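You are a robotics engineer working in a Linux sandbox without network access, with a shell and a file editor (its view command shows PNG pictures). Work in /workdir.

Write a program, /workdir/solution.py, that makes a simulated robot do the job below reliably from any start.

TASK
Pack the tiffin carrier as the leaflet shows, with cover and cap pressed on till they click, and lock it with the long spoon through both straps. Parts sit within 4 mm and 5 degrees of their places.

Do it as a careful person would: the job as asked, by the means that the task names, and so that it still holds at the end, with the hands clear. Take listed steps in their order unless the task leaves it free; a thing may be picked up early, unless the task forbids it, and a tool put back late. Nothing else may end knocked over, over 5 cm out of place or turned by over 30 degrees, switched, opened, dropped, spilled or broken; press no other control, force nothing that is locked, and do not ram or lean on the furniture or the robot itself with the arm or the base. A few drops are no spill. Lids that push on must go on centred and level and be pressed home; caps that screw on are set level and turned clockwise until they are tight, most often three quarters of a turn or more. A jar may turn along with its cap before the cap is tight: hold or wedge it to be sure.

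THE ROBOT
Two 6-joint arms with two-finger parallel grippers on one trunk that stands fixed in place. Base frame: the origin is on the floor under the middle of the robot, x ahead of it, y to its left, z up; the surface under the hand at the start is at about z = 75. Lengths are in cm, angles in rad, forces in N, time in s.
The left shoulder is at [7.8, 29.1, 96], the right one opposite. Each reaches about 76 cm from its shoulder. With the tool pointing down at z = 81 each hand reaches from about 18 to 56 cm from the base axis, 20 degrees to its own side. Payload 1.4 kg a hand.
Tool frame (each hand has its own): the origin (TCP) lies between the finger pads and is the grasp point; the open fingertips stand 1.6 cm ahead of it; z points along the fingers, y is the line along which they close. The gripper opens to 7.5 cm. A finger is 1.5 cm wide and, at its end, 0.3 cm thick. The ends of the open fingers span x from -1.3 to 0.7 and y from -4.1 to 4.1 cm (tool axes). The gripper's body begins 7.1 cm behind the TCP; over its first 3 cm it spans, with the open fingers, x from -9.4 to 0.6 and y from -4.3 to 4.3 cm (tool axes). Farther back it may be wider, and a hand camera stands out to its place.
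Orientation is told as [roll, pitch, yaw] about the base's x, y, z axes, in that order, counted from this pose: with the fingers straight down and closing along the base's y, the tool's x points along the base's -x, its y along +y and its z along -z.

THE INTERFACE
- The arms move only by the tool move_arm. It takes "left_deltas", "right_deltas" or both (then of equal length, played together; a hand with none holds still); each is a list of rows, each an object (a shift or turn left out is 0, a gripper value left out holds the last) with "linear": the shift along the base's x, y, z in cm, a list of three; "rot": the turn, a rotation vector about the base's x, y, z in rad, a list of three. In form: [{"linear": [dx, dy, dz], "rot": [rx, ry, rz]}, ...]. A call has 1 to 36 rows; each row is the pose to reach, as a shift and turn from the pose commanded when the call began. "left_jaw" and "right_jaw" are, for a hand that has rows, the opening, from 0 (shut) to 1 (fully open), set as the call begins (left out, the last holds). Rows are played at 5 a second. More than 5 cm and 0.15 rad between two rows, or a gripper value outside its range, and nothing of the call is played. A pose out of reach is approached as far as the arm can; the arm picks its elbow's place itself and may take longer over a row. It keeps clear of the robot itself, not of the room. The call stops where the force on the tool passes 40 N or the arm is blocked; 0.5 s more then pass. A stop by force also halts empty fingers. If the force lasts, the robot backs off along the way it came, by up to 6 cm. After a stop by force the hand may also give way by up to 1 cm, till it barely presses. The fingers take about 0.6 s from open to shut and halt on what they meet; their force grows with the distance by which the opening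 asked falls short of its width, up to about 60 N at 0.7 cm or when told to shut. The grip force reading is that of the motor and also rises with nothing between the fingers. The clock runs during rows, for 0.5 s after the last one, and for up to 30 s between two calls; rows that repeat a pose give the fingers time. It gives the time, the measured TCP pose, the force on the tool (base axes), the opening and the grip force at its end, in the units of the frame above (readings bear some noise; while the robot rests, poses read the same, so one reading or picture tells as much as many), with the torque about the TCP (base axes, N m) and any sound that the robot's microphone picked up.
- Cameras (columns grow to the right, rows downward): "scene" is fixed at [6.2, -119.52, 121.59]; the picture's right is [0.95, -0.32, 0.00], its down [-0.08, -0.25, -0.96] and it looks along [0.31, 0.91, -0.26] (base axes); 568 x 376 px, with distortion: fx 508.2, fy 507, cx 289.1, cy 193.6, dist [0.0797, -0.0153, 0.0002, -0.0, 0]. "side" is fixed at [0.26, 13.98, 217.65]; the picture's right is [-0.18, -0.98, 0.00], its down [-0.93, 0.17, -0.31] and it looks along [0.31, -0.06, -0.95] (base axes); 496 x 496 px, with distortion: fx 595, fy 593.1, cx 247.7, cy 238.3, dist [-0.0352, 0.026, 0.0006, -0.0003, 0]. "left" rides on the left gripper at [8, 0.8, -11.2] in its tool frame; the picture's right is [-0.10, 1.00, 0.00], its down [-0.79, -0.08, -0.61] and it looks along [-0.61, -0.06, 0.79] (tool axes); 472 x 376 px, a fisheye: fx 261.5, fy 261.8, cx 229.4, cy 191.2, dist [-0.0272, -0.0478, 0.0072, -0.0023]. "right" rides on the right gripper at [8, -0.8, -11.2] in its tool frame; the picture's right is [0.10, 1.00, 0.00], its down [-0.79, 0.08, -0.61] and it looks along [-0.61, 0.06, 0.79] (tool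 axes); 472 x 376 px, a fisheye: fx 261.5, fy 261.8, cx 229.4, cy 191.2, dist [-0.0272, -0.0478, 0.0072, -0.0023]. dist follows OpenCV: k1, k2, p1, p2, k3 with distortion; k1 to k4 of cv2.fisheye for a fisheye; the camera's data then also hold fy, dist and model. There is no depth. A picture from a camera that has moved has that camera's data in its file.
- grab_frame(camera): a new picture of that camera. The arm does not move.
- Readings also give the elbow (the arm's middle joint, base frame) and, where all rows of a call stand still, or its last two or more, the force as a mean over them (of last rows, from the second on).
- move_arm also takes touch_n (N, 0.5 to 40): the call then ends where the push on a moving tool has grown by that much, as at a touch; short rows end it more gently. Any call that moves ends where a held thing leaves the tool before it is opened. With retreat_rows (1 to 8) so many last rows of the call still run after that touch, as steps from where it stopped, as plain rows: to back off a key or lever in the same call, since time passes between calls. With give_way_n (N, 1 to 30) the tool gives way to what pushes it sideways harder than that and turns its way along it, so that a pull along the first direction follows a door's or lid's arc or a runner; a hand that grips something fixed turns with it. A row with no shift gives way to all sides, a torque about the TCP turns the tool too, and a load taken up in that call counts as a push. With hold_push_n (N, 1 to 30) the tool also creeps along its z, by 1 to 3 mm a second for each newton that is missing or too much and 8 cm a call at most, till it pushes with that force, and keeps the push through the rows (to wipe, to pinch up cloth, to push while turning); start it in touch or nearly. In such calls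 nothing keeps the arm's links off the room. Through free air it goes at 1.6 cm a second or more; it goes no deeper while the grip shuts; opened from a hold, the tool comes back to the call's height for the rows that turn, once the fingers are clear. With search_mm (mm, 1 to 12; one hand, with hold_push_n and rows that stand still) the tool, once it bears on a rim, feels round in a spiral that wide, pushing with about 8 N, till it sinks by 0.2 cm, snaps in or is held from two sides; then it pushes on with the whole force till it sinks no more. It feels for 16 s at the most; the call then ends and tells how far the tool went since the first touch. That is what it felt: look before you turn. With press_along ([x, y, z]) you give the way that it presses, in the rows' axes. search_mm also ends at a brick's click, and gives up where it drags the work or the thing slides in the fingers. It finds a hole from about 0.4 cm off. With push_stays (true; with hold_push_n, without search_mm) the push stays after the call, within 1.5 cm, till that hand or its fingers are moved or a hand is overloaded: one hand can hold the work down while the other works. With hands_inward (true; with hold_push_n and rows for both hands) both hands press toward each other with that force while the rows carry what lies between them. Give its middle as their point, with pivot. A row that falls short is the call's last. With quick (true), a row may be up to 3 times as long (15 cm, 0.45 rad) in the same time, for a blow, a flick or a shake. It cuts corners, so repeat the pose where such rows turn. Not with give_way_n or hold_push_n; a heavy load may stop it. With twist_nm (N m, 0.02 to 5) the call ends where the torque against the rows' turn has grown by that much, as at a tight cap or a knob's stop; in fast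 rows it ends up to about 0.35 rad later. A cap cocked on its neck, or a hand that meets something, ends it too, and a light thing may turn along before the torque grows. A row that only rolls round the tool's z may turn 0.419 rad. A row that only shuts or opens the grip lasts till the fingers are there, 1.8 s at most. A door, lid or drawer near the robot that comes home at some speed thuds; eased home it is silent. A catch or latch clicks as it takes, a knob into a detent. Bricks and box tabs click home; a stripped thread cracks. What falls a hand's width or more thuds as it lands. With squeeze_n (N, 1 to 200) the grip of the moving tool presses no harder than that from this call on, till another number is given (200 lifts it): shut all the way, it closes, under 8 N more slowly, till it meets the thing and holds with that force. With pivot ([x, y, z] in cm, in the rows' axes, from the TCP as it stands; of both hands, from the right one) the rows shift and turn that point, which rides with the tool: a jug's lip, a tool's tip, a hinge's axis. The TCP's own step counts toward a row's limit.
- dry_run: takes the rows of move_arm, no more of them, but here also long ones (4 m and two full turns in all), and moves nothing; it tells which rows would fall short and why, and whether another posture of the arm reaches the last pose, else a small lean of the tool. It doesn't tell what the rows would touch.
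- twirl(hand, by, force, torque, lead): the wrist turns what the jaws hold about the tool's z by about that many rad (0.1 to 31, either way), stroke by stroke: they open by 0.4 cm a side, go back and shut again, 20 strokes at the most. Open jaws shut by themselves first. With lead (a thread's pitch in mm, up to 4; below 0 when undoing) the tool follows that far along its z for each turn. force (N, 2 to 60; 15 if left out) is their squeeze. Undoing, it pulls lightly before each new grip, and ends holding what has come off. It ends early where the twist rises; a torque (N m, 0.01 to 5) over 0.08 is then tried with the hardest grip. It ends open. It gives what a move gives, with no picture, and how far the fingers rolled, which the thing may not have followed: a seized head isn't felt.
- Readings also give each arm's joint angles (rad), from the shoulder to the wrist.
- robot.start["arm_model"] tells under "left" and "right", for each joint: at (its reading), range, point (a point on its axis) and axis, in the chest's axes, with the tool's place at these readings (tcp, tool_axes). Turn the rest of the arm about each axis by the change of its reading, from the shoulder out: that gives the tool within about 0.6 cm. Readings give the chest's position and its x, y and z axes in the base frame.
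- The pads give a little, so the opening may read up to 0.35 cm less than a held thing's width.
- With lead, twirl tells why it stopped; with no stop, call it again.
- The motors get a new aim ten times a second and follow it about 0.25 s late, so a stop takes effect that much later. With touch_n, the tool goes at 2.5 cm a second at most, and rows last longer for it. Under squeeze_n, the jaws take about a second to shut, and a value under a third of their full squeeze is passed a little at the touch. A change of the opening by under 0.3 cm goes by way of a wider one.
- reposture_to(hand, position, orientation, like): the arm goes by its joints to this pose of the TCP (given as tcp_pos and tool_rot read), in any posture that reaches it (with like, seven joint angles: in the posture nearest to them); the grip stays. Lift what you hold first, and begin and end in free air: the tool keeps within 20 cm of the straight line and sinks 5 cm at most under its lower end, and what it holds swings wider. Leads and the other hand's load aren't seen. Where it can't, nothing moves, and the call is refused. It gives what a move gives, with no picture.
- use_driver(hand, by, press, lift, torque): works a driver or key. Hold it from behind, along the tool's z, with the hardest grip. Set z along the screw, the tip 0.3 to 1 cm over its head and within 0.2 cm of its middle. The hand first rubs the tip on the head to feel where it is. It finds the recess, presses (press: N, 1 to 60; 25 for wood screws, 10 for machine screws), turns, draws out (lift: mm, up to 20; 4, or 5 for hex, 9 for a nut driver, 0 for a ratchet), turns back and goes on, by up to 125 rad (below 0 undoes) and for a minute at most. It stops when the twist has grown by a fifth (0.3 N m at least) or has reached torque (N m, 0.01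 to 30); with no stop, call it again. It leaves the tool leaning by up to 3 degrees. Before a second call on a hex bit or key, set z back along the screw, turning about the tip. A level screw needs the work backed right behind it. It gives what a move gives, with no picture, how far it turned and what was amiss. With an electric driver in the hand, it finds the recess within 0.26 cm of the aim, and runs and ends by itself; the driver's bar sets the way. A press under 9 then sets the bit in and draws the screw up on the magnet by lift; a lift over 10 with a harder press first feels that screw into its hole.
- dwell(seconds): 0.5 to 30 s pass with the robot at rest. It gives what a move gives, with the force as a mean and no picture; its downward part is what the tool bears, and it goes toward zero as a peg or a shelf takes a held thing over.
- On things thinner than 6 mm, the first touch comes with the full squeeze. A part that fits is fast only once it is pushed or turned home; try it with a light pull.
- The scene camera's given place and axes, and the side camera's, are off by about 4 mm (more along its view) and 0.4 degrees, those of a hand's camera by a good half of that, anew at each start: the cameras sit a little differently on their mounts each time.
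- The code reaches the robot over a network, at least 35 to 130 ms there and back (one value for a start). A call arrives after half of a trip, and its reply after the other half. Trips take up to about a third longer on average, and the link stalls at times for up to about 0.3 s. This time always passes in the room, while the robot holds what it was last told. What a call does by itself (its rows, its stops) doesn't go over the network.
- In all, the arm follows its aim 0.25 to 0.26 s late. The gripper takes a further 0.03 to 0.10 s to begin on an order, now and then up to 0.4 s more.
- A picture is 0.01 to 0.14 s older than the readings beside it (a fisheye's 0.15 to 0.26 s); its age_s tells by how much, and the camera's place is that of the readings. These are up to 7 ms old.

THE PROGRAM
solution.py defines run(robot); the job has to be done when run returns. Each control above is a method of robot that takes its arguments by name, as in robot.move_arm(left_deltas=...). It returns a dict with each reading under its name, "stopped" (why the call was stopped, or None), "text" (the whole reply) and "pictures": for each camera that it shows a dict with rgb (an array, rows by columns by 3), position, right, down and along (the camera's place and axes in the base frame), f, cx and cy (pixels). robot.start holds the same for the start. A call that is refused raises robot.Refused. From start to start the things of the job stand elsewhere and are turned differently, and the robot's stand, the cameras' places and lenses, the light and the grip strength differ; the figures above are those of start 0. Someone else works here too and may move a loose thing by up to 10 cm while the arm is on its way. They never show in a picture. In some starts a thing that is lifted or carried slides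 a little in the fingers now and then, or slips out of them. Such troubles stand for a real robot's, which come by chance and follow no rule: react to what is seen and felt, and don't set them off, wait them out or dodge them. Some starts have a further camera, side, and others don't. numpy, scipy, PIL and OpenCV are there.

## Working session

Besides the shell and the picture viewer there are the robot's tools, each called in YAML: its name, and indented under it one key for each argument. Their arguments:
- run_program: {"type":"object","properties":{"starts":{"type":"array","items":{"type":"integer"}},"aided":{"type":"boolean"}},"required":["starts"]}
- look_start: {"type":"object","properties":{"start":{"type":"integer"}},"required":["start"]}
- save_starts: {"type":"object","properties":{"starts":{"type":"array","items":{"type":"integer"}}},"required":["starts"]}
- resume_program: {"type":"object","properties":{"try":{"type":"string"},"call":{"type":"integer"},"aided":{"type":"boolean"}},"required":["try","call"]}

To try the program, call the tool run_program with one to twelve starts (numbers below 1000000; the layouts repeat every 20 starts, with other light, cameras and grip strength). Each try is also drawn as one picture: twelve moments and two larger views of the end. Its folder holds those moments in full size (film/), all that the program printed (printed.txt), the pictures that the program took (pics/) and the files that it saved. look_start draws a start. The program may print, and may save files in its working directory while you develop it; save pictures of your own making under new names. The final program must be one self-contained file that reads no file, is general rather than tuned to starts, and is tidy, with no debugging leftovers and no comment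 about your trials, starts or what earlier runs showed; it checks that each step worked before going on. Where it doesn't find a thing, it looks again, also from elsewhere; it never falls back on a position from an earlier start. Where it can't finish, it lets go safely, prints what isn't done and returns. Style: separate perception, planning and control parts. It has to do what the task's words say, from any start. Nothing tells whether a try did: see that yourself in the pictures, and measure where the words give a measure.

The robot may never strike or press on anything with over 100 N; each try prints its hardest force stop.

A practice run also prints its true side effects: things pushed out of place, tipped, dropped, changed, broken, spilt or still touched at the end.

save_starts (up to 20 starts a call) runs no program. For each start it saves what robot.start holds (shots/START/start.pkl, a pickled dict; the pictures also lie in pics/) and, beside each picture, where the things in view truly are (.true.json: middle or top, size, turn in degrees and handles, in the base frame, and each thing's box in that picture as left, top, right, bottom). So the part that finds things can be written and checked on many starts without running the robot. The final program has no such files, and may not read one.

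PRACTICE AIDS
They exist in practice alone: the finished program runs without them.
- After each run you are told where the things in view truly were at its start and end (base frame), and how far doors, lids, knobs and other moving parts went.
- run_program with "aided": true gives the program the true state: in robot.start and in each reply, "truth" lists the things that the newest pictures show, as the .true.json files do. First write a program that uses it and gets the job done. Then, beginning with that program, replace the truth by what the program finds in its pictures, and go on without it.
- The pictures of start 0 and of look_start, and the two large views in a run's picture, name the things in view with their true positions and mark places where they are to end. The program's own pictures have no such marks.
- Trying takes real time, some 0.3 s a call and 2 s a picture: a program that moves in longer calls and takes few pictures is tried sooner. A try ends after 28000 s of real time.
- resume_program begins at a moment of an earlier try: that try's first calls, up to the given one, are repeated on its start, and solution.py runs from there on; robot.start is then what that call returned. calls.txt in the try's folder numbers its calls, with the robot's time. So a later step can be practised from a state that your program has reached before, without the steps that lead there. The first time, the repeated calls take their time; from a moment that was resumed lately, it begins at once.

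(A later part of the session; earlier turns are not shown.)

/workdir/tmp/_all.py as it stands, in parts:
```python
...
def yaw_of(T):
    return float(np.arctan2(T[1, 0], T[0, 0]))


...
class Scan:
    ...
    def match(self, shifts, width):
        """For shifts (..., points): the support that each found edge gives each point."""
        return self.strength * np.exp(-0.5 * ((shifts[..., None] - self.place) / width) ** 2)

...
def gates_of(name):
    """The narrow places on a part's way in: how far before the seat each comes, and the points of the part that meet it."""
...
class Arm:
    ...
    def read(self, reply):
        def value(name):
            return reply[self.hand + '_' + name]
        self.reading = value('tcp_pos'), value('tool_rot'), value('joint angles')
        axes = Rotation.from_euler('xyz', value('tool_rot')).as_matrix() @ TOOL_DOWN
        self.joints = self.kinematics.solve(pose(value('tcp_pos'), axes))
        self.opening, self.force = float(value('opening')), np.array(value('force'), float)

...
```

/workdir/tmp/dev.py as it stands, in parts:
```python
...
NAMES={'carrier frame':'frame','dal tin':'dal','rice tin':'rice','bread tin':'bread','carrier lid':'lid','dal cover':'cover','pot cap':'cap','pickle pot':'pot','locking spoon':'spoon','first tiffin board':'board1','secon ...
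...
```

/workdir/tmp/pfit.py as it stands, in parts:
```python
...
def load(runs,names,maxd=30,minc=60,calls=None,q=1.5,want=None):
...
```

View /workdir/tmp/a.jpg

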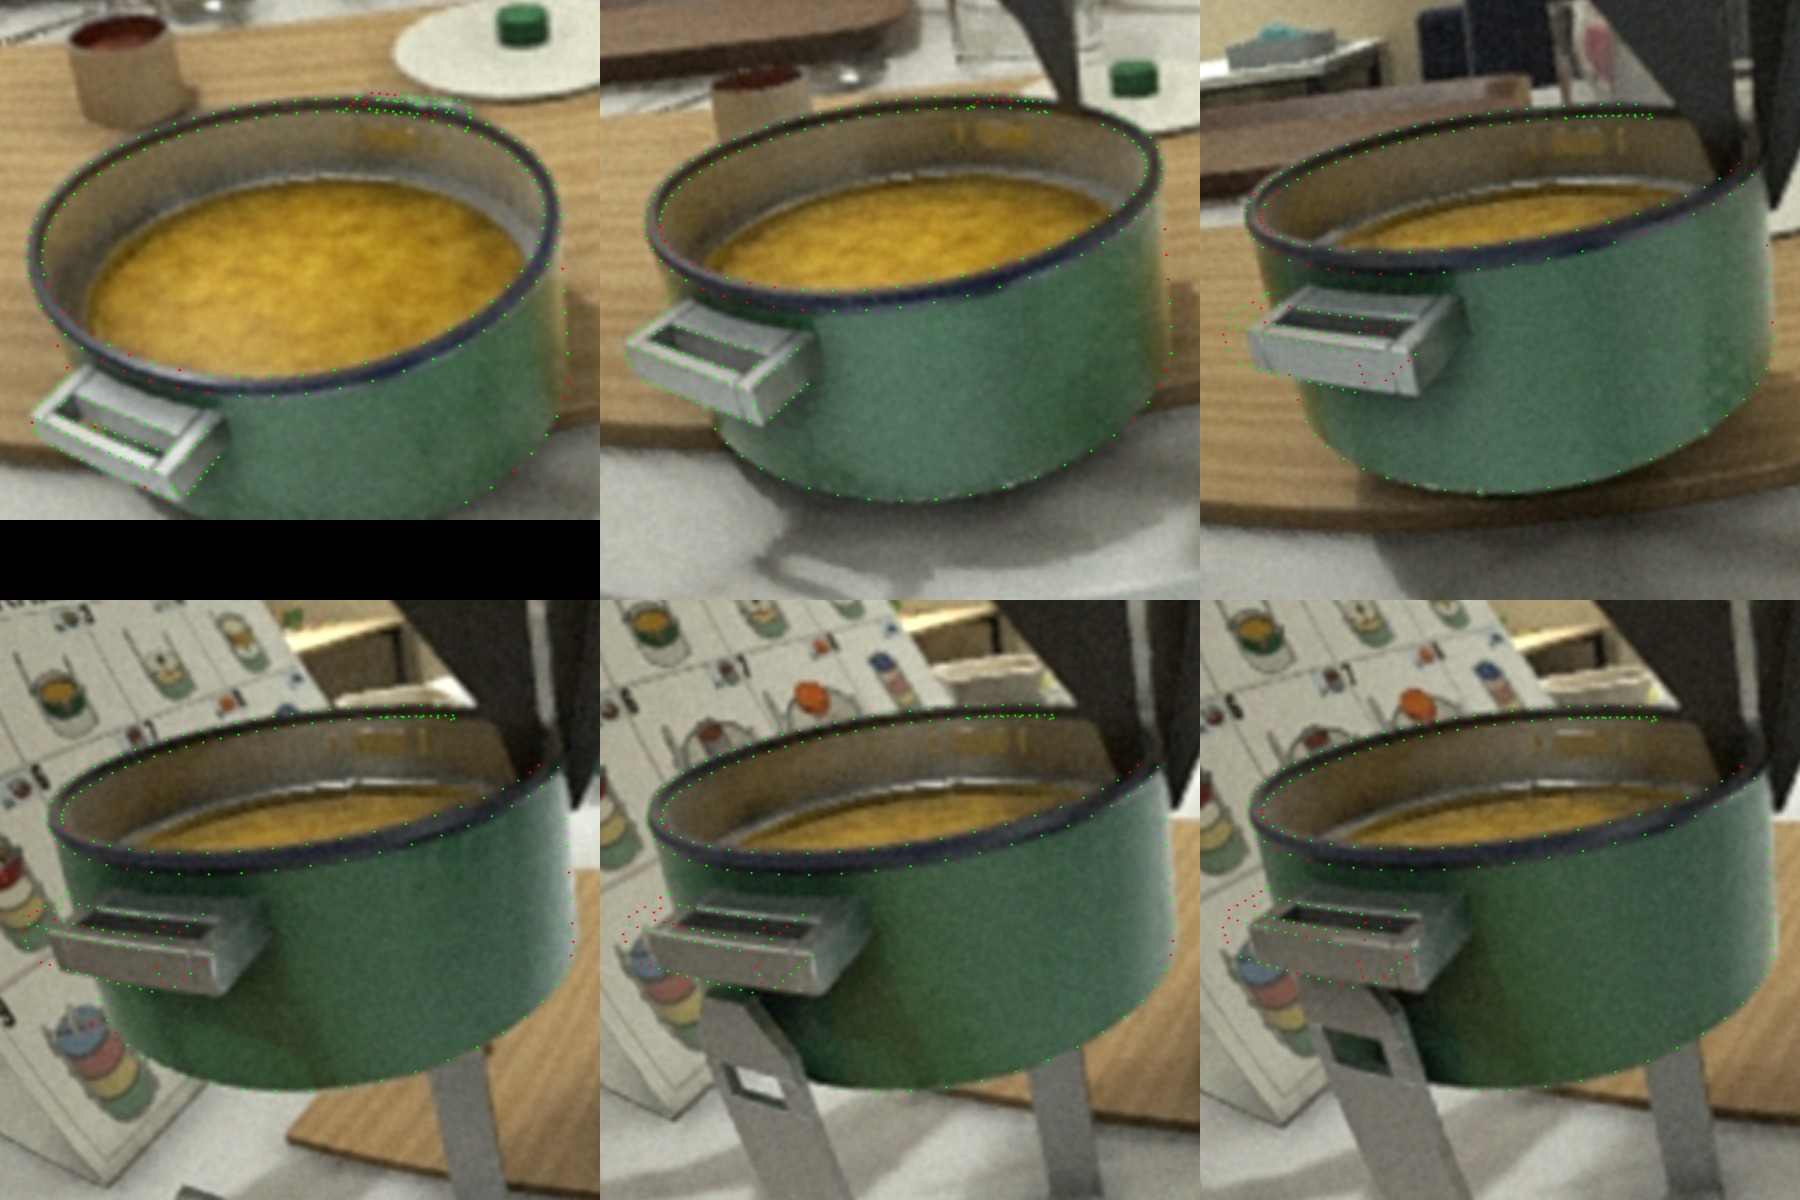

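```bash
cd /workdir; cat src/g_find.py
```

```text
# ======================================================================================
# Perception 4: searching whole pictures for a thing, and testing each lead in all views.
# ======================================================================================

def edge_field(rgb, seen, blur, faint=0.05):
    """A picture's edges as complex numbers of doubled direction; a faint one counts half."""
    log = np.log(rgb + 25)
    slope = cv2.Sobel(log, -1, 0, 1, scale=0.25) + 1j * cv2.Sobel(log, -1, 1, 0, scale=0.25)
    doubled = (slope * slope).mean(-1)
    field = doubled / (np.abs(doubled) + faint ** 2) * seen
    return (cv2.GaussianBlur(field.real, (0, 0), blur) + 1j * cv2.GaussianBlur(field.imag, (0, 0), blur)).astype(np.complex64)


class Layer:
    """A picture laid onto a level plane."""

    def __init__(self, picture, camera, z, step, nearer=0.0):
        self.picture, self.step = picture, step
        self.places = np.stack(np.meshgrid(np.arange(14, 74, step), camera[1, 3] + np.arange(-42, 42, step), [z], indexing='ij'), -1)[:, :, 0]
        self.rays = self.places - camera[:3, 3]
        pixels = picture.project((self.rays - nearer * unit(self.rays * (1, 1, 0))) @ camera[:3, :3])
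        self.seen = picture.holds(pixels) & (np.linalg.norm(self.rays, axis=-1) < -3.2 * self.rays[..., 2])
        self.rgb = np.maximum(picture.sample(pixels, picture.smooth), 0)

    def edges(self, blur):
        return edge_field(self.rgb, self.seen, blur)

    def colour(self, patch):
        return (self.picture.resemblance(patch, self.rgb) * self.seen).astype(np.float32)

    def uprights(self):
        """Edges that run toward the point under the camera, as those of upright things do."""
        across = -np.exp(-2j * np.arctan2(self.rays[..., 1], self.rays[..., 0]))
        return cv2.dilate((self.edges(0.7) * across).real.astype(np.float32), np.ones((3, 3)))


def gathered(field, offsets, factors):
    """At each place, the mean of the field at some offsets (in cells) from it."""
    offsets = np.rint(offsets[:, :2]).astype(int)
    pad = np.abs(offsets).max()
    padded, (rows, columns) = np.pad(field, pad), field.shape
    total = sum(f * padded[i:i + rows, j:j + columns] for (i, j), f in zip(offsets + pad, factors))
    return total.real / len(offsets)


def leads_in(picture, camera, name, top, floor, allowed):
    """The two likeliest poses of a thing, known by its topmost part, at allowed places; in the camera's axes, each with a score."""
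    shape, step = SHAPES[top], 0.6 if name in BOARDS else 0.3
    points, normals = shape.sketch
    level = floor + (seat_height(top) - seat_height(name) if top != name else 0)
    layer = Layer(picture, camera, level + points[0, 2], step)
    edges = layer.edges(1.3 if name in BOARDS else 0.7)
    patches = [patch for patch in shape.patches if patch.normals[0, 2] > 0.5]
    colours = [Layer(picture, camera, level + patch.points[0, 2], step).colour(patch) for patch in patches]

    def score_at(yaw):
        R = turn(Z * yaw).T / step
        factors = np.exp(-2j * (np.arctan2(normals[:, 1], normals[:, 0]) + yaw)).astype(np.complex64)
        score = np.maximum(gathered(edges, points @ R, factors), 0)
        for patch, colour in zip(patches, colours):
            score *= gathered(colour, patch.points @ R, itertools.repeat(1))
        return score

    if name == 'frame':
        plate, yaws = cv2.dilate(score_at(0), np.ones((3, 3))), np.arange(0, np.pi, 0.1)
        straps = np.mean([Layer(picture, camera, TABLE + z, step).uprights() for z in np.arange(2, 14, 2.2)], 0)
        offsets = [turn(Z * yaw)[:, 0] * np.mean(STRAP_FACES) / step for yaw in yaws]
        scores = [plate * np.minimum(gathered(straps, o[None], [1]), gathered(straps, -o[None], [1])) for o in offsets]
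    else:
        yaws = np.arange(0, np.pi if name in BOARDS else 2 * np.pi if name == 'spoon' else 0.01, 0.07)
        scores = [score_at(yaw) for yaw in yaws]
    best, headings, leads = np.max(scores, 0) * allowed(layer.places), np.argmax(scores, 0), []
    if name in TINS:
        best *= 0.4 + cv2.blur(Layer(picture, camera, floor + 1.2, step, TIN_RADIUS).colour(shape.patches[-1]), (3, 3))
    for _ in range(2):
        cell = np.unravel_index(np.argmax(best), best.shape)
        place = layer.places[cell]
        leads.append((float(best[cell]), inverse(camera) @ upright((place[0], place[1], floor), yaws[headings[cell]])))
        best[np.linalg.norm(layer.places - place, axis=-1) < (15 if name in BOARDS else 3)] = 0
    return leads


def tumbled_leads(picture, camera, name, middles, attitudes):
    """The likeliest poses of a round part that has its middle at one of some places and one of some attitudes; as above."""
    shape, to_camera, leads = SHAPES[name], inverse(camera), []
    edges = edge_field(picture.rgb, 1, 1.2, 0.02)
    colours = [picture.resemblance(patch, picture.smooth) for patch in shape.patches]
    middles = apply(to_camera, middles)
    middles = middles[picture.holds(picture.project(middles), 12)]
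    cells = np.unique(np.round(unit(middles) / 0.25), axis=0, return_inverse=True)[1].ravel()
    for group in (middles[cells == cell] for cell in np.unique(cells)):
        centre, pixels = group.mean(0), picture.project(group)
        sizes = np.linalg.norm(centre) / np.linalg.norm(group, axis=1)[:, None, None]

        def under(image, relative, points):
            at = pixels[:, None] + sizes * (picture.project(apply(relative, points)) - picture.project(centre))
            return image[tuple(np.clip(np.rint(at[..., 1 - i]).astype(int), 0, image.shape[i] - 1) for i in (0, 1))]
        for attitude in attitudes:
            relative = pose(centre, to_camera[:3, :3] @ attitude) @ pose(-Z * HEIGHTS[name] / 2)
            eye = inverse(relative)[:3, 3]
            outline = shape.edges(eye)[::2]
            along = np.subtract(*(picture.project(apply(relative, outline.points + step * outline.along)) for step in (0.01, 0)))
            turned = -np.exp(-2j * np.arctan2(along[:, 0], along[:, 1])) * outline.weight
            score = np.maximum((under(edges, relative, outline.points) @ turned).real, 0) / (outline.weight.sum() + 8)
            facing = [patch.facing(eye) for patch in shape.patches]
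            score *= np.min([under(colour, relative, patch.points[seen]).mean(1) for colour, patch, seen
                             in zip(colours, shape.patches, facing) if seen.any()], 0)
            leads.append((float(score.max()), shifted(relative, group[np.argmax(score)] - centre)))
    fits = [(fit_shape(picture, shape, relative, spread_of(0.2, 0.2, 0.08, 0.001)), relative) for _, relative in foremost(leads, 20)]
    leads = [(fit.share() * min(1.0, picture.likeness(shape, fit.relative) / 0.4), relative) for fit, relative in fits if fit]
    return [(score, relative @ side) for score, relative in foremost(leads, 2) for side in (np.eye(4), overturn(name))]


def foremost(leads, count):
    return sorted(leads, key=lambda lead: -lead[0])[:count]


def attitudes_at(*tilts):
    """Turns that tip the upright axis by these angles, toward all sides."""
    return [turn(tilt * side) for tilt in tilts for side in ring(1, 0, max(1, round(16 * np.sin(tilt))))]


GOOD, LIKELY, SURE = 0.55, 0.15, 0.55


def agreement(fit):
    """From 0 to 1: how well a fit's edges agree with the picture and its pose with what was expected."""
    return 0.0 if fit is None else fit.share() * min(1.0, 25 / (fit.surprise + 1e-9))


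def quality(fit):
    """The same, counting the colours too."""
    return 0.0 if fit is None else agreement(fit) * min(1.0, fit.likeness / 0.4)


def take_in(world, view, name, least):
    """Fits a thing where it is expected and accepts the fit if it agrees well enough."""
    fit = world.fit(view, name)
    if agreement(fit) > least:
        world.accept(view, name, fit)
    return fit


def hollowness(picture, relative, hidden):
    """For a cap that faces the camera in this pose: above zero if it shows the inner rim and the dark inner wall of its hollow side."""
    eye, out = inverse(relative)[:3, 3], ring(1, 0, 32)
    spokes = apply(relative, out[out @ unit(eye * (1, 1, 0)) < 0.3, None] * np.linspace(1.0, 2.0, 11)[:, None] + Z * CAP_HEIGHT)
    pixels = picture.project(spokes)
    seen = (picture.holds(pixels) & ~hidden(spokes.reshape(-1, 3)).reshape(spokes.shape[:2])).all(1)
    light = np.log(np.maximum(picture.sample(pixels)[..., 0], 0) + 12)
    shade = np.minimum(light[:, :3].mean(1, keepdims=True), np.maximum.accumulate(light[:, ::-1], 1)[:, ::-1]) - light
    wall = min(np.median(shade[seen, 3:].max(1)) / 0.04 - 1, 2.5) * seen.mean() if seen.any() else 0.0
    fit = fit_shape(picture, SHAPES['cap'], relative @ overturn('cap'), spread_of(0.1, 0.1, 0.03, 0.001), hidden)
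    rim = (fit.share(EARS) - 0.44) * np.sum(fit.scan.edges.group == EARS) / 7 if fit and np.linalg.norm(eye) < 32 else 0.0
    return wall + rim


def right_way_round(world, views):
    """How much the views speak for the cap lying as it is thought to."""
    world, votes = world.copy(), 0.0
    for view in views:
        world.assume(view.postures)
        fit = world.fit(view, 'cap')
        facing = unit(inverse(fit.relative)[:3, 3])[2] if agreement(fit) > GOOD else 0.0
        if abs(facing) > 0.45:
            relative = fit.relative if facing > 0 else fit.relative @ overturn('cap')
            votes -= facing * hollowness(view.picture, relative, world.hider(view.hand, 'cap'))
    return votes


class Finder:
    MOST_LEADS = 10

    def __init__(self, world):
        self.world = world

    def find(self, name, views, near=None, least=LIKELY):
        """Takes over the result of a search if enough speaks for it; tells whether so."""
        evidence, found = self.search(name, views, near)
        if evidence > least:
            self.world.adopt(found)
        return evidence > least

    def search(self, name, views, near=None, dropped=False, seen=0):
        """Searches the views, beyond some already seen, for a thing, if need be only around a place.
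        Returns the evidence that all views give for the best find, and the world with it."""
        world, best, most, explained = self.world, None, 0.0, []
        top = world.topmost(name) if name in world.local else name
        inside = dropped and self.in_carrier(name, world.pose(name)[:3, 3], 7)
        leads = self._leads(views[seen:], leads_in, [(name, top, *ground) for ground in self._grounds(name, near, inside)])
        if dropped and name in ROLLING:
            leads += self._leads(views[seen:], tumbled_leads, [(name, *lair) for lair in self._lairs(name, near, inside)])
        for view, relative in leads:
            if sum(self._same(trial, name, view, relative) for trial in explained) >= 2:
                continue
            trial = world.copy()
            evidence = self._test(trial, name, top, view, relative, views)
            if evidence > 0.5:
                explained.append(trial)
            if evidence > most and (name in world.local or name != 'spoon' or trial.over_boards(spines(name, trial.pose(name)[None])).min() > 2):
                best, most = trial, evidence
        if best is not None:
            if dropped and name == 'cap' and right_way_round(best, views) < 0:
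                best.revise(name, overturn(name))
            best.settle(name)
            best.assume(self.world.postures)
        return most, best

    def _leads(self, views, search, cases):
        world, leads = self.world.copy(), []
        for view, case in itertools.product(views, cases):
            world.assume(view.postures)
            leads += [(score, view, relative) for score, relative in search(view.picture, world.camera(view.hand), *case) if score > 0.02]
        return [lead[1:] for lead in foremost(leads, self.MOST_LEADS)]

    def in_carrier(self, name, places, margin=0):
        """Whether a part at each place would be in or on the carrier, which has to be ready for it."""
        world = self.world
        ready = name in SEATS and all(world.parent.get(part) == SEATS[part][0] for part in ORDER[:ORDER.index(name)])
        reach = 8 if name == 'spoon' else 4.5 if name in ROLLING else 3
        return ready & (np.linalg.norm(places[..., :2] - world.pose('frame')[:2, 3], axis=-1) < reach + margin)

    def _grounds(self, name, near, inside):
        """The heights at which a thing may stand, each with a test of the places where it may."""
        floors = [0 if name in BOARDS else SPOON_REST if name == 'spoon' else BOARD / 2] + [0.75] * (name == 'spoon' and near is not None)
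        grounds = [(TABLE + floor, functools.partial(self._allowed, name, near)) for floor in floors]
        if inside:
            seat = self.world.pose('frame')[2, 3] + seat_height(name)
            highest = STRAP_TOP - TIN_EARS[0] - seat_height(name) if name in TINS else 0 if name == 'spoon' else 2
            grounds += [(seat + rise, functools.partial(self.in_carrier, name)) for rise in np.arange(0, highest + 1, 2)]
        return grounds

    def _lairs(self, name, near, inside):
        """Where the middle of a part may be that lies on its side, on its head, or anyhow in the top tin; each with those attitudes."""
        world, frame = self.world, self.world.pose('frame')[:3, 3]
        places = corners(np.arange(18, 74, 0.4), np.arange(-64, 64, 0.4), (TABLE,))
        places = places[np.linalg.norm(places - frame, axis=1) > PLATE_RADIUS]
        if near is not None:
            places = places[np.linalg.norm(places[:, :2] - near[:2], axis=1) < 22]
        places[:, 2] += BOARD * (world.over_boards(places) > 0)
        lairs = [(places + Z * RADII[name], attitudes_at(np.pi / 2)), (places + Z * HEIGHTS[name] / 2, attitudes_at(np.pi))]
        if inside:
            places = frame + corners(*[np.arange(-4, 4.1, 0.35)] * 2, seat_height('bread') + np.arange(1.0, 5.1, 0.6))
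            lairs.append((places[self.in_carrier(name, places)], attitudes_at(*np.arange(1, 9) * np.pi / 8)))
        return lairs

    def _allowed(self, name, near, places):
        world = self.world
        allowed = np.ones(places.shape[:-1], bool)
        for other in world.local:
            rivals = (other in BOARDS) == (name in BOARDS) if near is None else name == 'frame' and other in EARED
            if rivals and other not in ('spoon', name) and world.parent[other] is None:
                allowed &= np.linalg.norm(places[..., :2] - world.pose(other)[:2, 3], axis=-1) > RADII.get(other, 15)
        if name in BOARDS:
            return allowed
        if near is not None:
            return (np.linalg.norm(places[..., :2] - near[:2], axis=-1) < 20) & (world.beyond_boards(places) < 7)
        return allowed & (world.over_boards(places) > 2 if name == 'spoon' and name not in world.local else world.beyond_boards(places) < 4.5)

    @staticmethod
    def _same(trial, name, view, relative):
        trial.assume(view.postures)
        apart = trial.camera(view.hand) @ relative - trial.pose(name)
        return np.linalg.norm(apart[:2, 3]) < 3.5 and np.linalg.norm(apart[:3, 2]) < 0.5

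    def _test(self, trial, name, top, view, relative, views):
        """Takes a lead for true and sums up how much the views speak for or against it."""
        trial.assume(view.postures)
        place = trial.camera(view.hand) @ relative
        trial.put(name, place, self._doubt(trial, name, place))
        trial.tell(view.hand, name, inverse(trial.pose(view.hand)) @ place, (0.9, 0.9, 1.5, 1, 1, 0.15))
        if name in EARED or name == 'frame':
            self._turn_to_ears(trial, name, view)
        elif tilt_of(place) > 0.2:
            trial.settle(name)
        evidence = 0.0
        for other in sorted(views, key=lambda v: np.linalg.norm(v.picture.given[:3, 3] - place[:3, 3]) * (v is not view)):
            trial.assume(other.postures)
            for part in dict.fromkeys((top, name)):
                fit = trial.fit(other, part)
                if quality(fit) > GOOD:
                    trial.accept(other, part, fit)
                elif other is view and part == top:
                    return 0.0
                if fit is not None:
                    merit = 2 * (quality(fit) - 0.72) if name == 'spoon' else quality(fit) - 0.48
                    evidence += merit * min(2 if name in ROLLING else 1, fit.scan.weight.sum() / 40)
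        return evidence

    @staticmethod
    def _doubt(world, name, place):
        rest = world.rest_pose(name, place)
        if tilt_of(place) > 0.2:
            return spread_of(10, 10, 0.25, 0.001)
        if name in BOARDS:
            return spread_of(10, 0.02, 0.001, 1)
        if name == 'spoon':
            return spread_of(10, 0.05, 0.005, 1) if abs(place[2, 3] - TABLE - SPOON_REST) < 0.1 else spread_of(10, 0.5, 0.08, 1)
        level = rest is not None and abs(rest[2, 3] - place[2, 3]) < 0.6
        return spread_of(10, 0.5 if place[2, 3] < TABLE + 1 else 0.9, 0.02 if level else 0.2, 0.001 if name in ROUND else 1)

    @staticmethod
    def _turn_to_ears(trial, name, view):
        fit = trial.fit(view, name)
        if fit is None:
            return
        hidden, spread = trial.hider(view.hand, name), spread_of(0.1, 0.1, 0.015, 0.12)
        fits = [fit_shape(view.picture, SHAPES[name], fit.relative @ upright((0, 0, 0), yaw), spread, hidden)
                for yaw in np.arange(12) * np.pi / 12]
        best = max(filter(None, fits), key=lambda f: f.share() + f.share(EARS), default=fit)
        trial.revise(name, upright((0, 0, 0), yaw_of(inverse(trial.pose(name)) @ trial.camera(view.hand) @ best.relative)))
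```

```bash
cd /workdir/tmp; export OMP_NUM_THREADS=1 OPENBLAS_NUM_THREADS=1; ls -d ../runs/*/dbg | sed 's/.*runs.//; s/_.*//' | uniq -c | tr '\n' ' '; cat > z5.py <<'E'
from dev import *
out=[]
for d in sorted(glob.glob('/workdir/runs/0[3-5]*/dbg')):
    run=d.split('/')[3]; L=open(f'/workdir/runs/{run}/calls.log').read().split('\n'); cur=None; calls=[]
    for i,l in enumerate(L):
        m=re.match(r'(\d+) look',l)
        if m and i+1<len(L):
            m2=re.match(r'\s+(dal|rice|bread|lid) \[([^\]]*)\] sd',L[i+1])
            if m2:
                s=np.array(m2[2].split(),float); g=gates_of(m2[1])[0][0]
                if g-0.3<s[2]<g+1.0: calls.append((int(m[1]),m2[1],s))
    for c,n,s in calls:
        try: h,data,fits,poses,C,things,po=pickle.load(open(f'{d}/{c:03d}.pkl','rb'))
        except Exception: continue
        if not things: continue
        tr={NAMES.get(t['name']):t for t in things}
        if n not in tr or 'frame' not in tr: continue
        e=[(np.degrees(yaw_of(poses[k]))-tr[k]['yaw']+90)%180-90 for k in (n,'frame')]
        out.append((run,c,n,e[0],e[1],e[0]-e[1]))
pickle.dump(out,open('yaws.pkl','wb'))
e=np.array([o[5] for o in out]); print(len(e),e.std(),np.histogram(np.abs(e),[0,1,2,3,4,6,10,90])[0])
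for o in out:
    if abs(o[5])>2.5: print(o[:3],np.round(o[3:],1))
E
python z5.py | tail -50
```

```text
      2 013       1 014       1 015       1 017       2 019       1 020       1 021       1 023       6 025      12 027       1 028      12 030       1 032       1 033      12 034       1 035       1 036       1 037       1 038       1 039       3 040      11 041       1 044       1 045       1 046       1 047       3 049       2 050       1 052 ('034_start24', 295, 'bread') [-3.9  0.4 -4.3]
('034_start24', 297, 'bread') [-3.9  0.4 -4.2]
('034_start24', 299, 'bread') [-3.5  0.3 -3.8]
('034_start24', 304, 'bread') [-4.3  0.2 -4.5]
('034_start24', 312, 'bread') [-3.5  0.2 -3.7]
('034_start24', 314, 'bread') [-4.1  0.2 -4.2]
('034_start24', 316, 'bread') [-3.4  0.5 -3.9]
('034_start24', 322, 'bread') [-4.   0.5 -4.5]
('034_start42', 217, 'bread') [-3.1  0.  -3.1]
('034_start55', 98, 'dal') [ 2.2 -0.9  3.1]
('034_start59', 195, 'bread') [2.8 0.  2.8]
('034_start59', 197, 'bread') [ 3.1 -0.2  3.3]
('034_start59', 199, 'bread') [ 2.9 -0.4  3.3]
('034_start59', 203, 'bread') [ 2.6 -0.4  3. ]
('034_start59', 205, 'bread') [ 2.5 -0.4  2.8]
('034_start59', 207, 'bread') [ 2.5 -0.4  2.8]
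('034_start59', 209, 'bread') [ 2.5 -0.5  3.1]
('034_start59', 211, 'bread') [ 2.3 -0.6  2.9]
('034_start59', 213, 'bread') [ 3.1 -0.6  3.7]
('034_start59', 216, 'bread') [ 2.9 -0.5  3.4]
('034_start59', 219, 'bread') [ 2.8 -0.5  3.4]
('041_start66', 225, 'bread') [-4.8 -0.6 -4.2]
('041_start66', 228, 'bread') [-4.2 -0.5 -3.7]
('041_start66', 231, 'bread') [-4.5 -0.4 -4.1]
('041_start68', 208, 'bread') [-4.5  0.6 -5.1]
('041_start68', 210, 'bread') [-4.2  0.7 -4.8]
('041_start68', 214, 'bread') [-4.4  0.7 -5.1]
('041_start68', 216, 'bread') [-3.8  1.  -4.8]
('041_start68', 218, 'bread') [-4.6  1.1 -5.7]
('041_start68', 225, 'bread') [-4.5  1.2 -5.7]
('041_start68', 228, 'bread') [-4.4  1.3 -5.7]
('041_start68', 234, 'bread') [-4.2  1.3 -5.5]
('041_start68', 236, 'bread') [-3.9  1.1 -5. ]
('041_start68', 238, 'bread') [-4.7  1.2 -5.9]
('041_start68', 241, 'bread') [-4.5  1.2 -5.7]
('041_start68', 246, 'bread') [-4.4  1.3 -5.7]
('041_start68', 251, 'bread') [-4.2  1.3 -5.5]
('041_start69', 196, 'bread') [-4.5  0.5 -5.1]
('041_start69', 200, 'bread') [-4.5  0.6 -5.2]
('041_start69', 204, 'bread') [-4.2  0.7 -4.9]
('041_start69', 207, 'bread') [-4.7  0.7 -5.4]
('041_start69', 209, 'bread') [-4.2  1.  -5.2]
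('041_start69', 211, 'bread') [-3.5  1.  -4.6]
('041_start69', 217, 'bread') [-3.5  1.  -4.5]
('041_start69', 224, 'bread') [-4.2  1.1 -5.2]
('041_start69', 227, 'bread') [-3.9  1.  -4.9]
('049_start87', 187, 'bread') [-3.  -0.2 -2.8]
('052_start97', 48, 'dal') [-2.6  0.3 -2.8]
('052_start97', 163, 'bread') [-2.4  0.5 -2.9]
('052_start97', 173, 'bread') [-3.3  0.5 -3.9]
```

```bash
cd /workdir; ls; ls src tmp | head -100; cmp solution.py tmp/solution_051.py && echo same; wc -l src/*
```

```text
pics
runs
shots
solution.py
src
start0
tmp
src:
a_geometry.py
b_shapes.py
c_models.py
d_fit.py
e_kinematics.py
f_world.py
g_find.py
h_grips.py
i_plan.py
k_arm.py
l_rig.py
m_watch.py
n_fitting.py
o_handling.py
p_job.py

tmp:
005_start0.jpg
006_start3.jpg
008_start20.jpg
D24.pkl
D27.pkl
D31.pkl
Ms.pkl
__pycache__
_all.py
a.jpg
b.jpg
base.py
build.sh
c.png
c1.py
c2.py
c3.py
cal.pkl
cal0.jpg
cal0.pkl
cal5.jpg
cal5.pkl
cal9.jpg
cal9.pkl
cam.py
capviews.pkl
capvotes.pkl
casts.pkl
ctx.sh
d1.py
d2.py
d3.py
dev.py
devsol.sh
dr.py
dr2.py
dr3.py
drops.py
e.py
e1.py
e2.py
e3.py
e4.py
e5.py
ed.py
f1.py
flip.py
fr.py
frame.jpg
g1.py
gates.py
gates2.py
gt.sh
harness.py
k1.py
kin.py
l1.py
l2.py
lay.py
m_left0.jpg
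m_left1.jpg
m_right0.jpg
m_right1.jpg
m_scene0.jpg
m_scene1.jpg
m_side0.jpg
m_side1.jpg
p1.py
p2.py
p3.py
p4.py
p5.py
p6.py
pfit.py
pv.py
q1.py
q2.py
q3.py
q4.py
q5.py
q6.py
r1.py
same
   120 src/a_geometry.py
   182 src/b_shapes.py
   216 src/c_models.py
   203 src/d_fit.py
    98 src/e_kinematics.py
   285 src/f_world.py
   313 src/g_find.py
   160 src/h_grips.py
   515 src/i_plan.py
   141 src/k_arm.py
   166 src/l_rig.py
   133 src/m_watch.py
   139 src/n_fitting.py
   164 src/o_handling.py
   115 src/p_job.py
  2950 total
```

```bash
cd /workdir; cat src/m_watch.py
```

```text
# ======================================================================================
# Control 3: keeping track of the things.
# ======================================================================================

SURVEY = [(24, 46, 103, 0.2, 0.12), (36, 38, 102, 0.0, 0.5), (26, 20, 103, 0.1, 0.1), (35, 10, 102, -0.15, 0.5), (27, 6, 102, -0.6, 0.15)]
HIDDEN = -1.0
SEARCH_ORDER = BOARDS + ('lid', 'cap', 'dal', 'rice', 'bread', 'cover', 'pot', 'frame', 'spoon')


def survey_pose(hand, x, y, z, yaw, lean):
    side = 1 if hand == 'left' else -1
    return pose((x, side * y, z), tool_axes(side * yaw, lean))


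class Watch:
    def __init__(self, rig):
        self.rig, self.world, self.planner, self.finder = rig, rig.world, rig.planner, Finder(rig.world)
        self.lost, self.surveys = set(), 0

    def park(self, hand):
        target = survey_pose(hand, *SURVEY[0])
        if np.linalg.norm((self.world.pose(hand) - target)[:3, 3]) > 5:
            self.rig.travel(hand, target)

    def survey(self):
        """Views of the whole work place from high above it, each time from a little elsewhere."""
        views, shift = [], (0, 3, -3)[self.surveys % 3]
        self.surveys += 1
        self.rig.sweep('right', survey_pose('right', *SURVEY[0]))
        for hand, stops in (('left', SURVEY[::-1]), ('right', SURVEY)):
            for x, y, z, yaw, lean in stops:
                self.rig.sweep(hand, survey_pose(hand, x + shift, y, z, yaw, lean + 0.03 * shift))
                views.append(self.rig.look(hand))
        return views

    def discover(self):
        views = []
        for _ in range(3):
            views += self.survey()
            for name in SEARCH_ORDER:
                if name not in self.world.local and not self.finder.find(name, views) and name in BOARDS:
                    break
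            if len(self.world.local) == len(SEARCH_ORDER):
                self.planner.rests = self.world.pose('spoon') @ pose(-0.3 * X)
                return
            self.rig.sweep('right', survey_pose('right', *SURVEY[0]))
        raise Trouble('not found: ' + ', '.join(name for name in SEARCH_ORDER if name not in self.world.local))

    def track(self, view, name):
        """Fits a thing, after the top tier if it is the frame, where it is expected or near there if that is plainly better.
        Returns the agreement of each part."""
        tiers = [part for part in EARED if self.world.parent[part] == name and part not in self.lost]
        parts, best = tiers[-1:] + [name], None
        for size in (0, 0.25, 0.8):
            trial = self.world.copy()
            trial.shake(name, size)
            fits = [take_in(trial, view, part, GOOD) for part in parts]
            count = sum(fit.count for fit in fits if fit)
            value = sum(agreement(fit) * fit.count for fit in fits if fit) / max(count, 1)
            if best is None or (value > max(best[0], 0.68) and count > 0.7 * best[1]):
                best = value + 0.06 + 4 / max(count, 1), count, trial, fits
            if best[0] > (0.88 if tiers else 0.94) or self.world.parent[name] not in (None, *HANDS):
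                break
        self.world.adopt(best[2])
        return {part: agreement(fit) if fit else HIDDEN for part, fit in zip(parts, best[3])}

    def observe(self, view, names):
        """Follows the named things closely and the others as far as they agree; returns the agreements of the named ones."""
        world, agreements = self.world, {}
        for name in names:
            if name not in agreements:
                agreements = {**self.track(view, name), **agreements}
        for name in [name for name in world.local if name not in agreements and name not in self.lost]:
            fit = take_in(world, view, name, 0.7)
            if fit and fit.share() < 0.4 and fit.count > 60 and world.parent[name] is None and name not in BOARDS + ('frame',):
                if not self.finder.find(name, [view], world.pose(name)[:3, 3], 0.3):
                    self.lost.add(name)
        return [agreements[name] for name in names]

    def glance(self, hands, *names):
        """Looks with these hands; returns the best agreement of each named thing."""
        return dict(zip(names, np.max([self.observe(self.rig.look(hand), names) for hand in hands], 0)))

    def views_of(self, point, distance, count, taken=()):
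        """Views of a point from different sides, one after the other, by the nearer free hand first."""
        free = [hand for hand in HANDS if not self.world.children(hand)]
        for hand in sorted(free, key=lambda h: np.linalg.norm(self.world.kinematics[h].base - point)):
            if other_hand(hand) in free:
                self.park(other_hand(hand))
            for tool in self.planner.viewpoints(hand, point, distance, count, taken):
                route = self.rig.plan(hand, tool)
                if route is not None:
                    self.rig.drive(hand, route)
                    yield self.rig.look(hand)

    def locate(self, name):
        """Looks for a thing that is not where it was: around there, then wherever it seems to be, and all over. Tells whether it was found."""
        world, views = self.world, []
        place = point = world.pose(name)[:3, 3]
        for attempt in range(6):
            high, seen, evidence, found = name == 'frame' or self.finder.in_carrier(name, point), len(views), 0.0, None
            for view in self.views_of(np.append(point[:2], TABLE + 6 * high), 34 if name == 'frame' else 26, 2, views):
                views.append(view)
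                self.observe(view, [])
                if len(views) > 1:
                    evidence, found = self.finder.search(name, views, point, True, max(seen, len(views) - 3))
                    if evidence > SURE:
                        world.adopt(found)
                        return True
                    if evidence > LIKELY and np.linalg.norm((found.pose(name)[:3, 3] - point)[:2]) > 5:
                        break
            if attempt == 2 and not world.held():
                for hand in HANDS:
                    self.park(hand)
                views += self.survey()
                evidence = 0.0
            evidence, found = max((evidence, found), self.finder.search(name, views, None, True, seen), key=lambda result: result[0])
            point = found.pose(name)[:3, 3] if evidence > LIKELY else place + 10 * turn(Z * 2.1 * attempt)[0]
        if evidence > LIKELY:
            world.adopt(found)
        return evidence > LIKELY

    def catch_up(self):
        """Finds the lost things again, the frame first; the loose ones can wait while a hand is full."""
        for name in sorted(self.lost, key=lambda name: name != 'frame'):
            if name == 'frame' or not self.world.held():
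                if not self.locate(name):
                    raise Trouble('the %s was not found' % name)
                self.lost.discard(name)
                if name != 'frame' and self.world.pose(name)[2, 3] > TABLE + 0.1 and self.finder.in_carrier(name, self.world.pose(name)[:3, 3]):
                    self.world.attach(name, SEATS[name][0])
```

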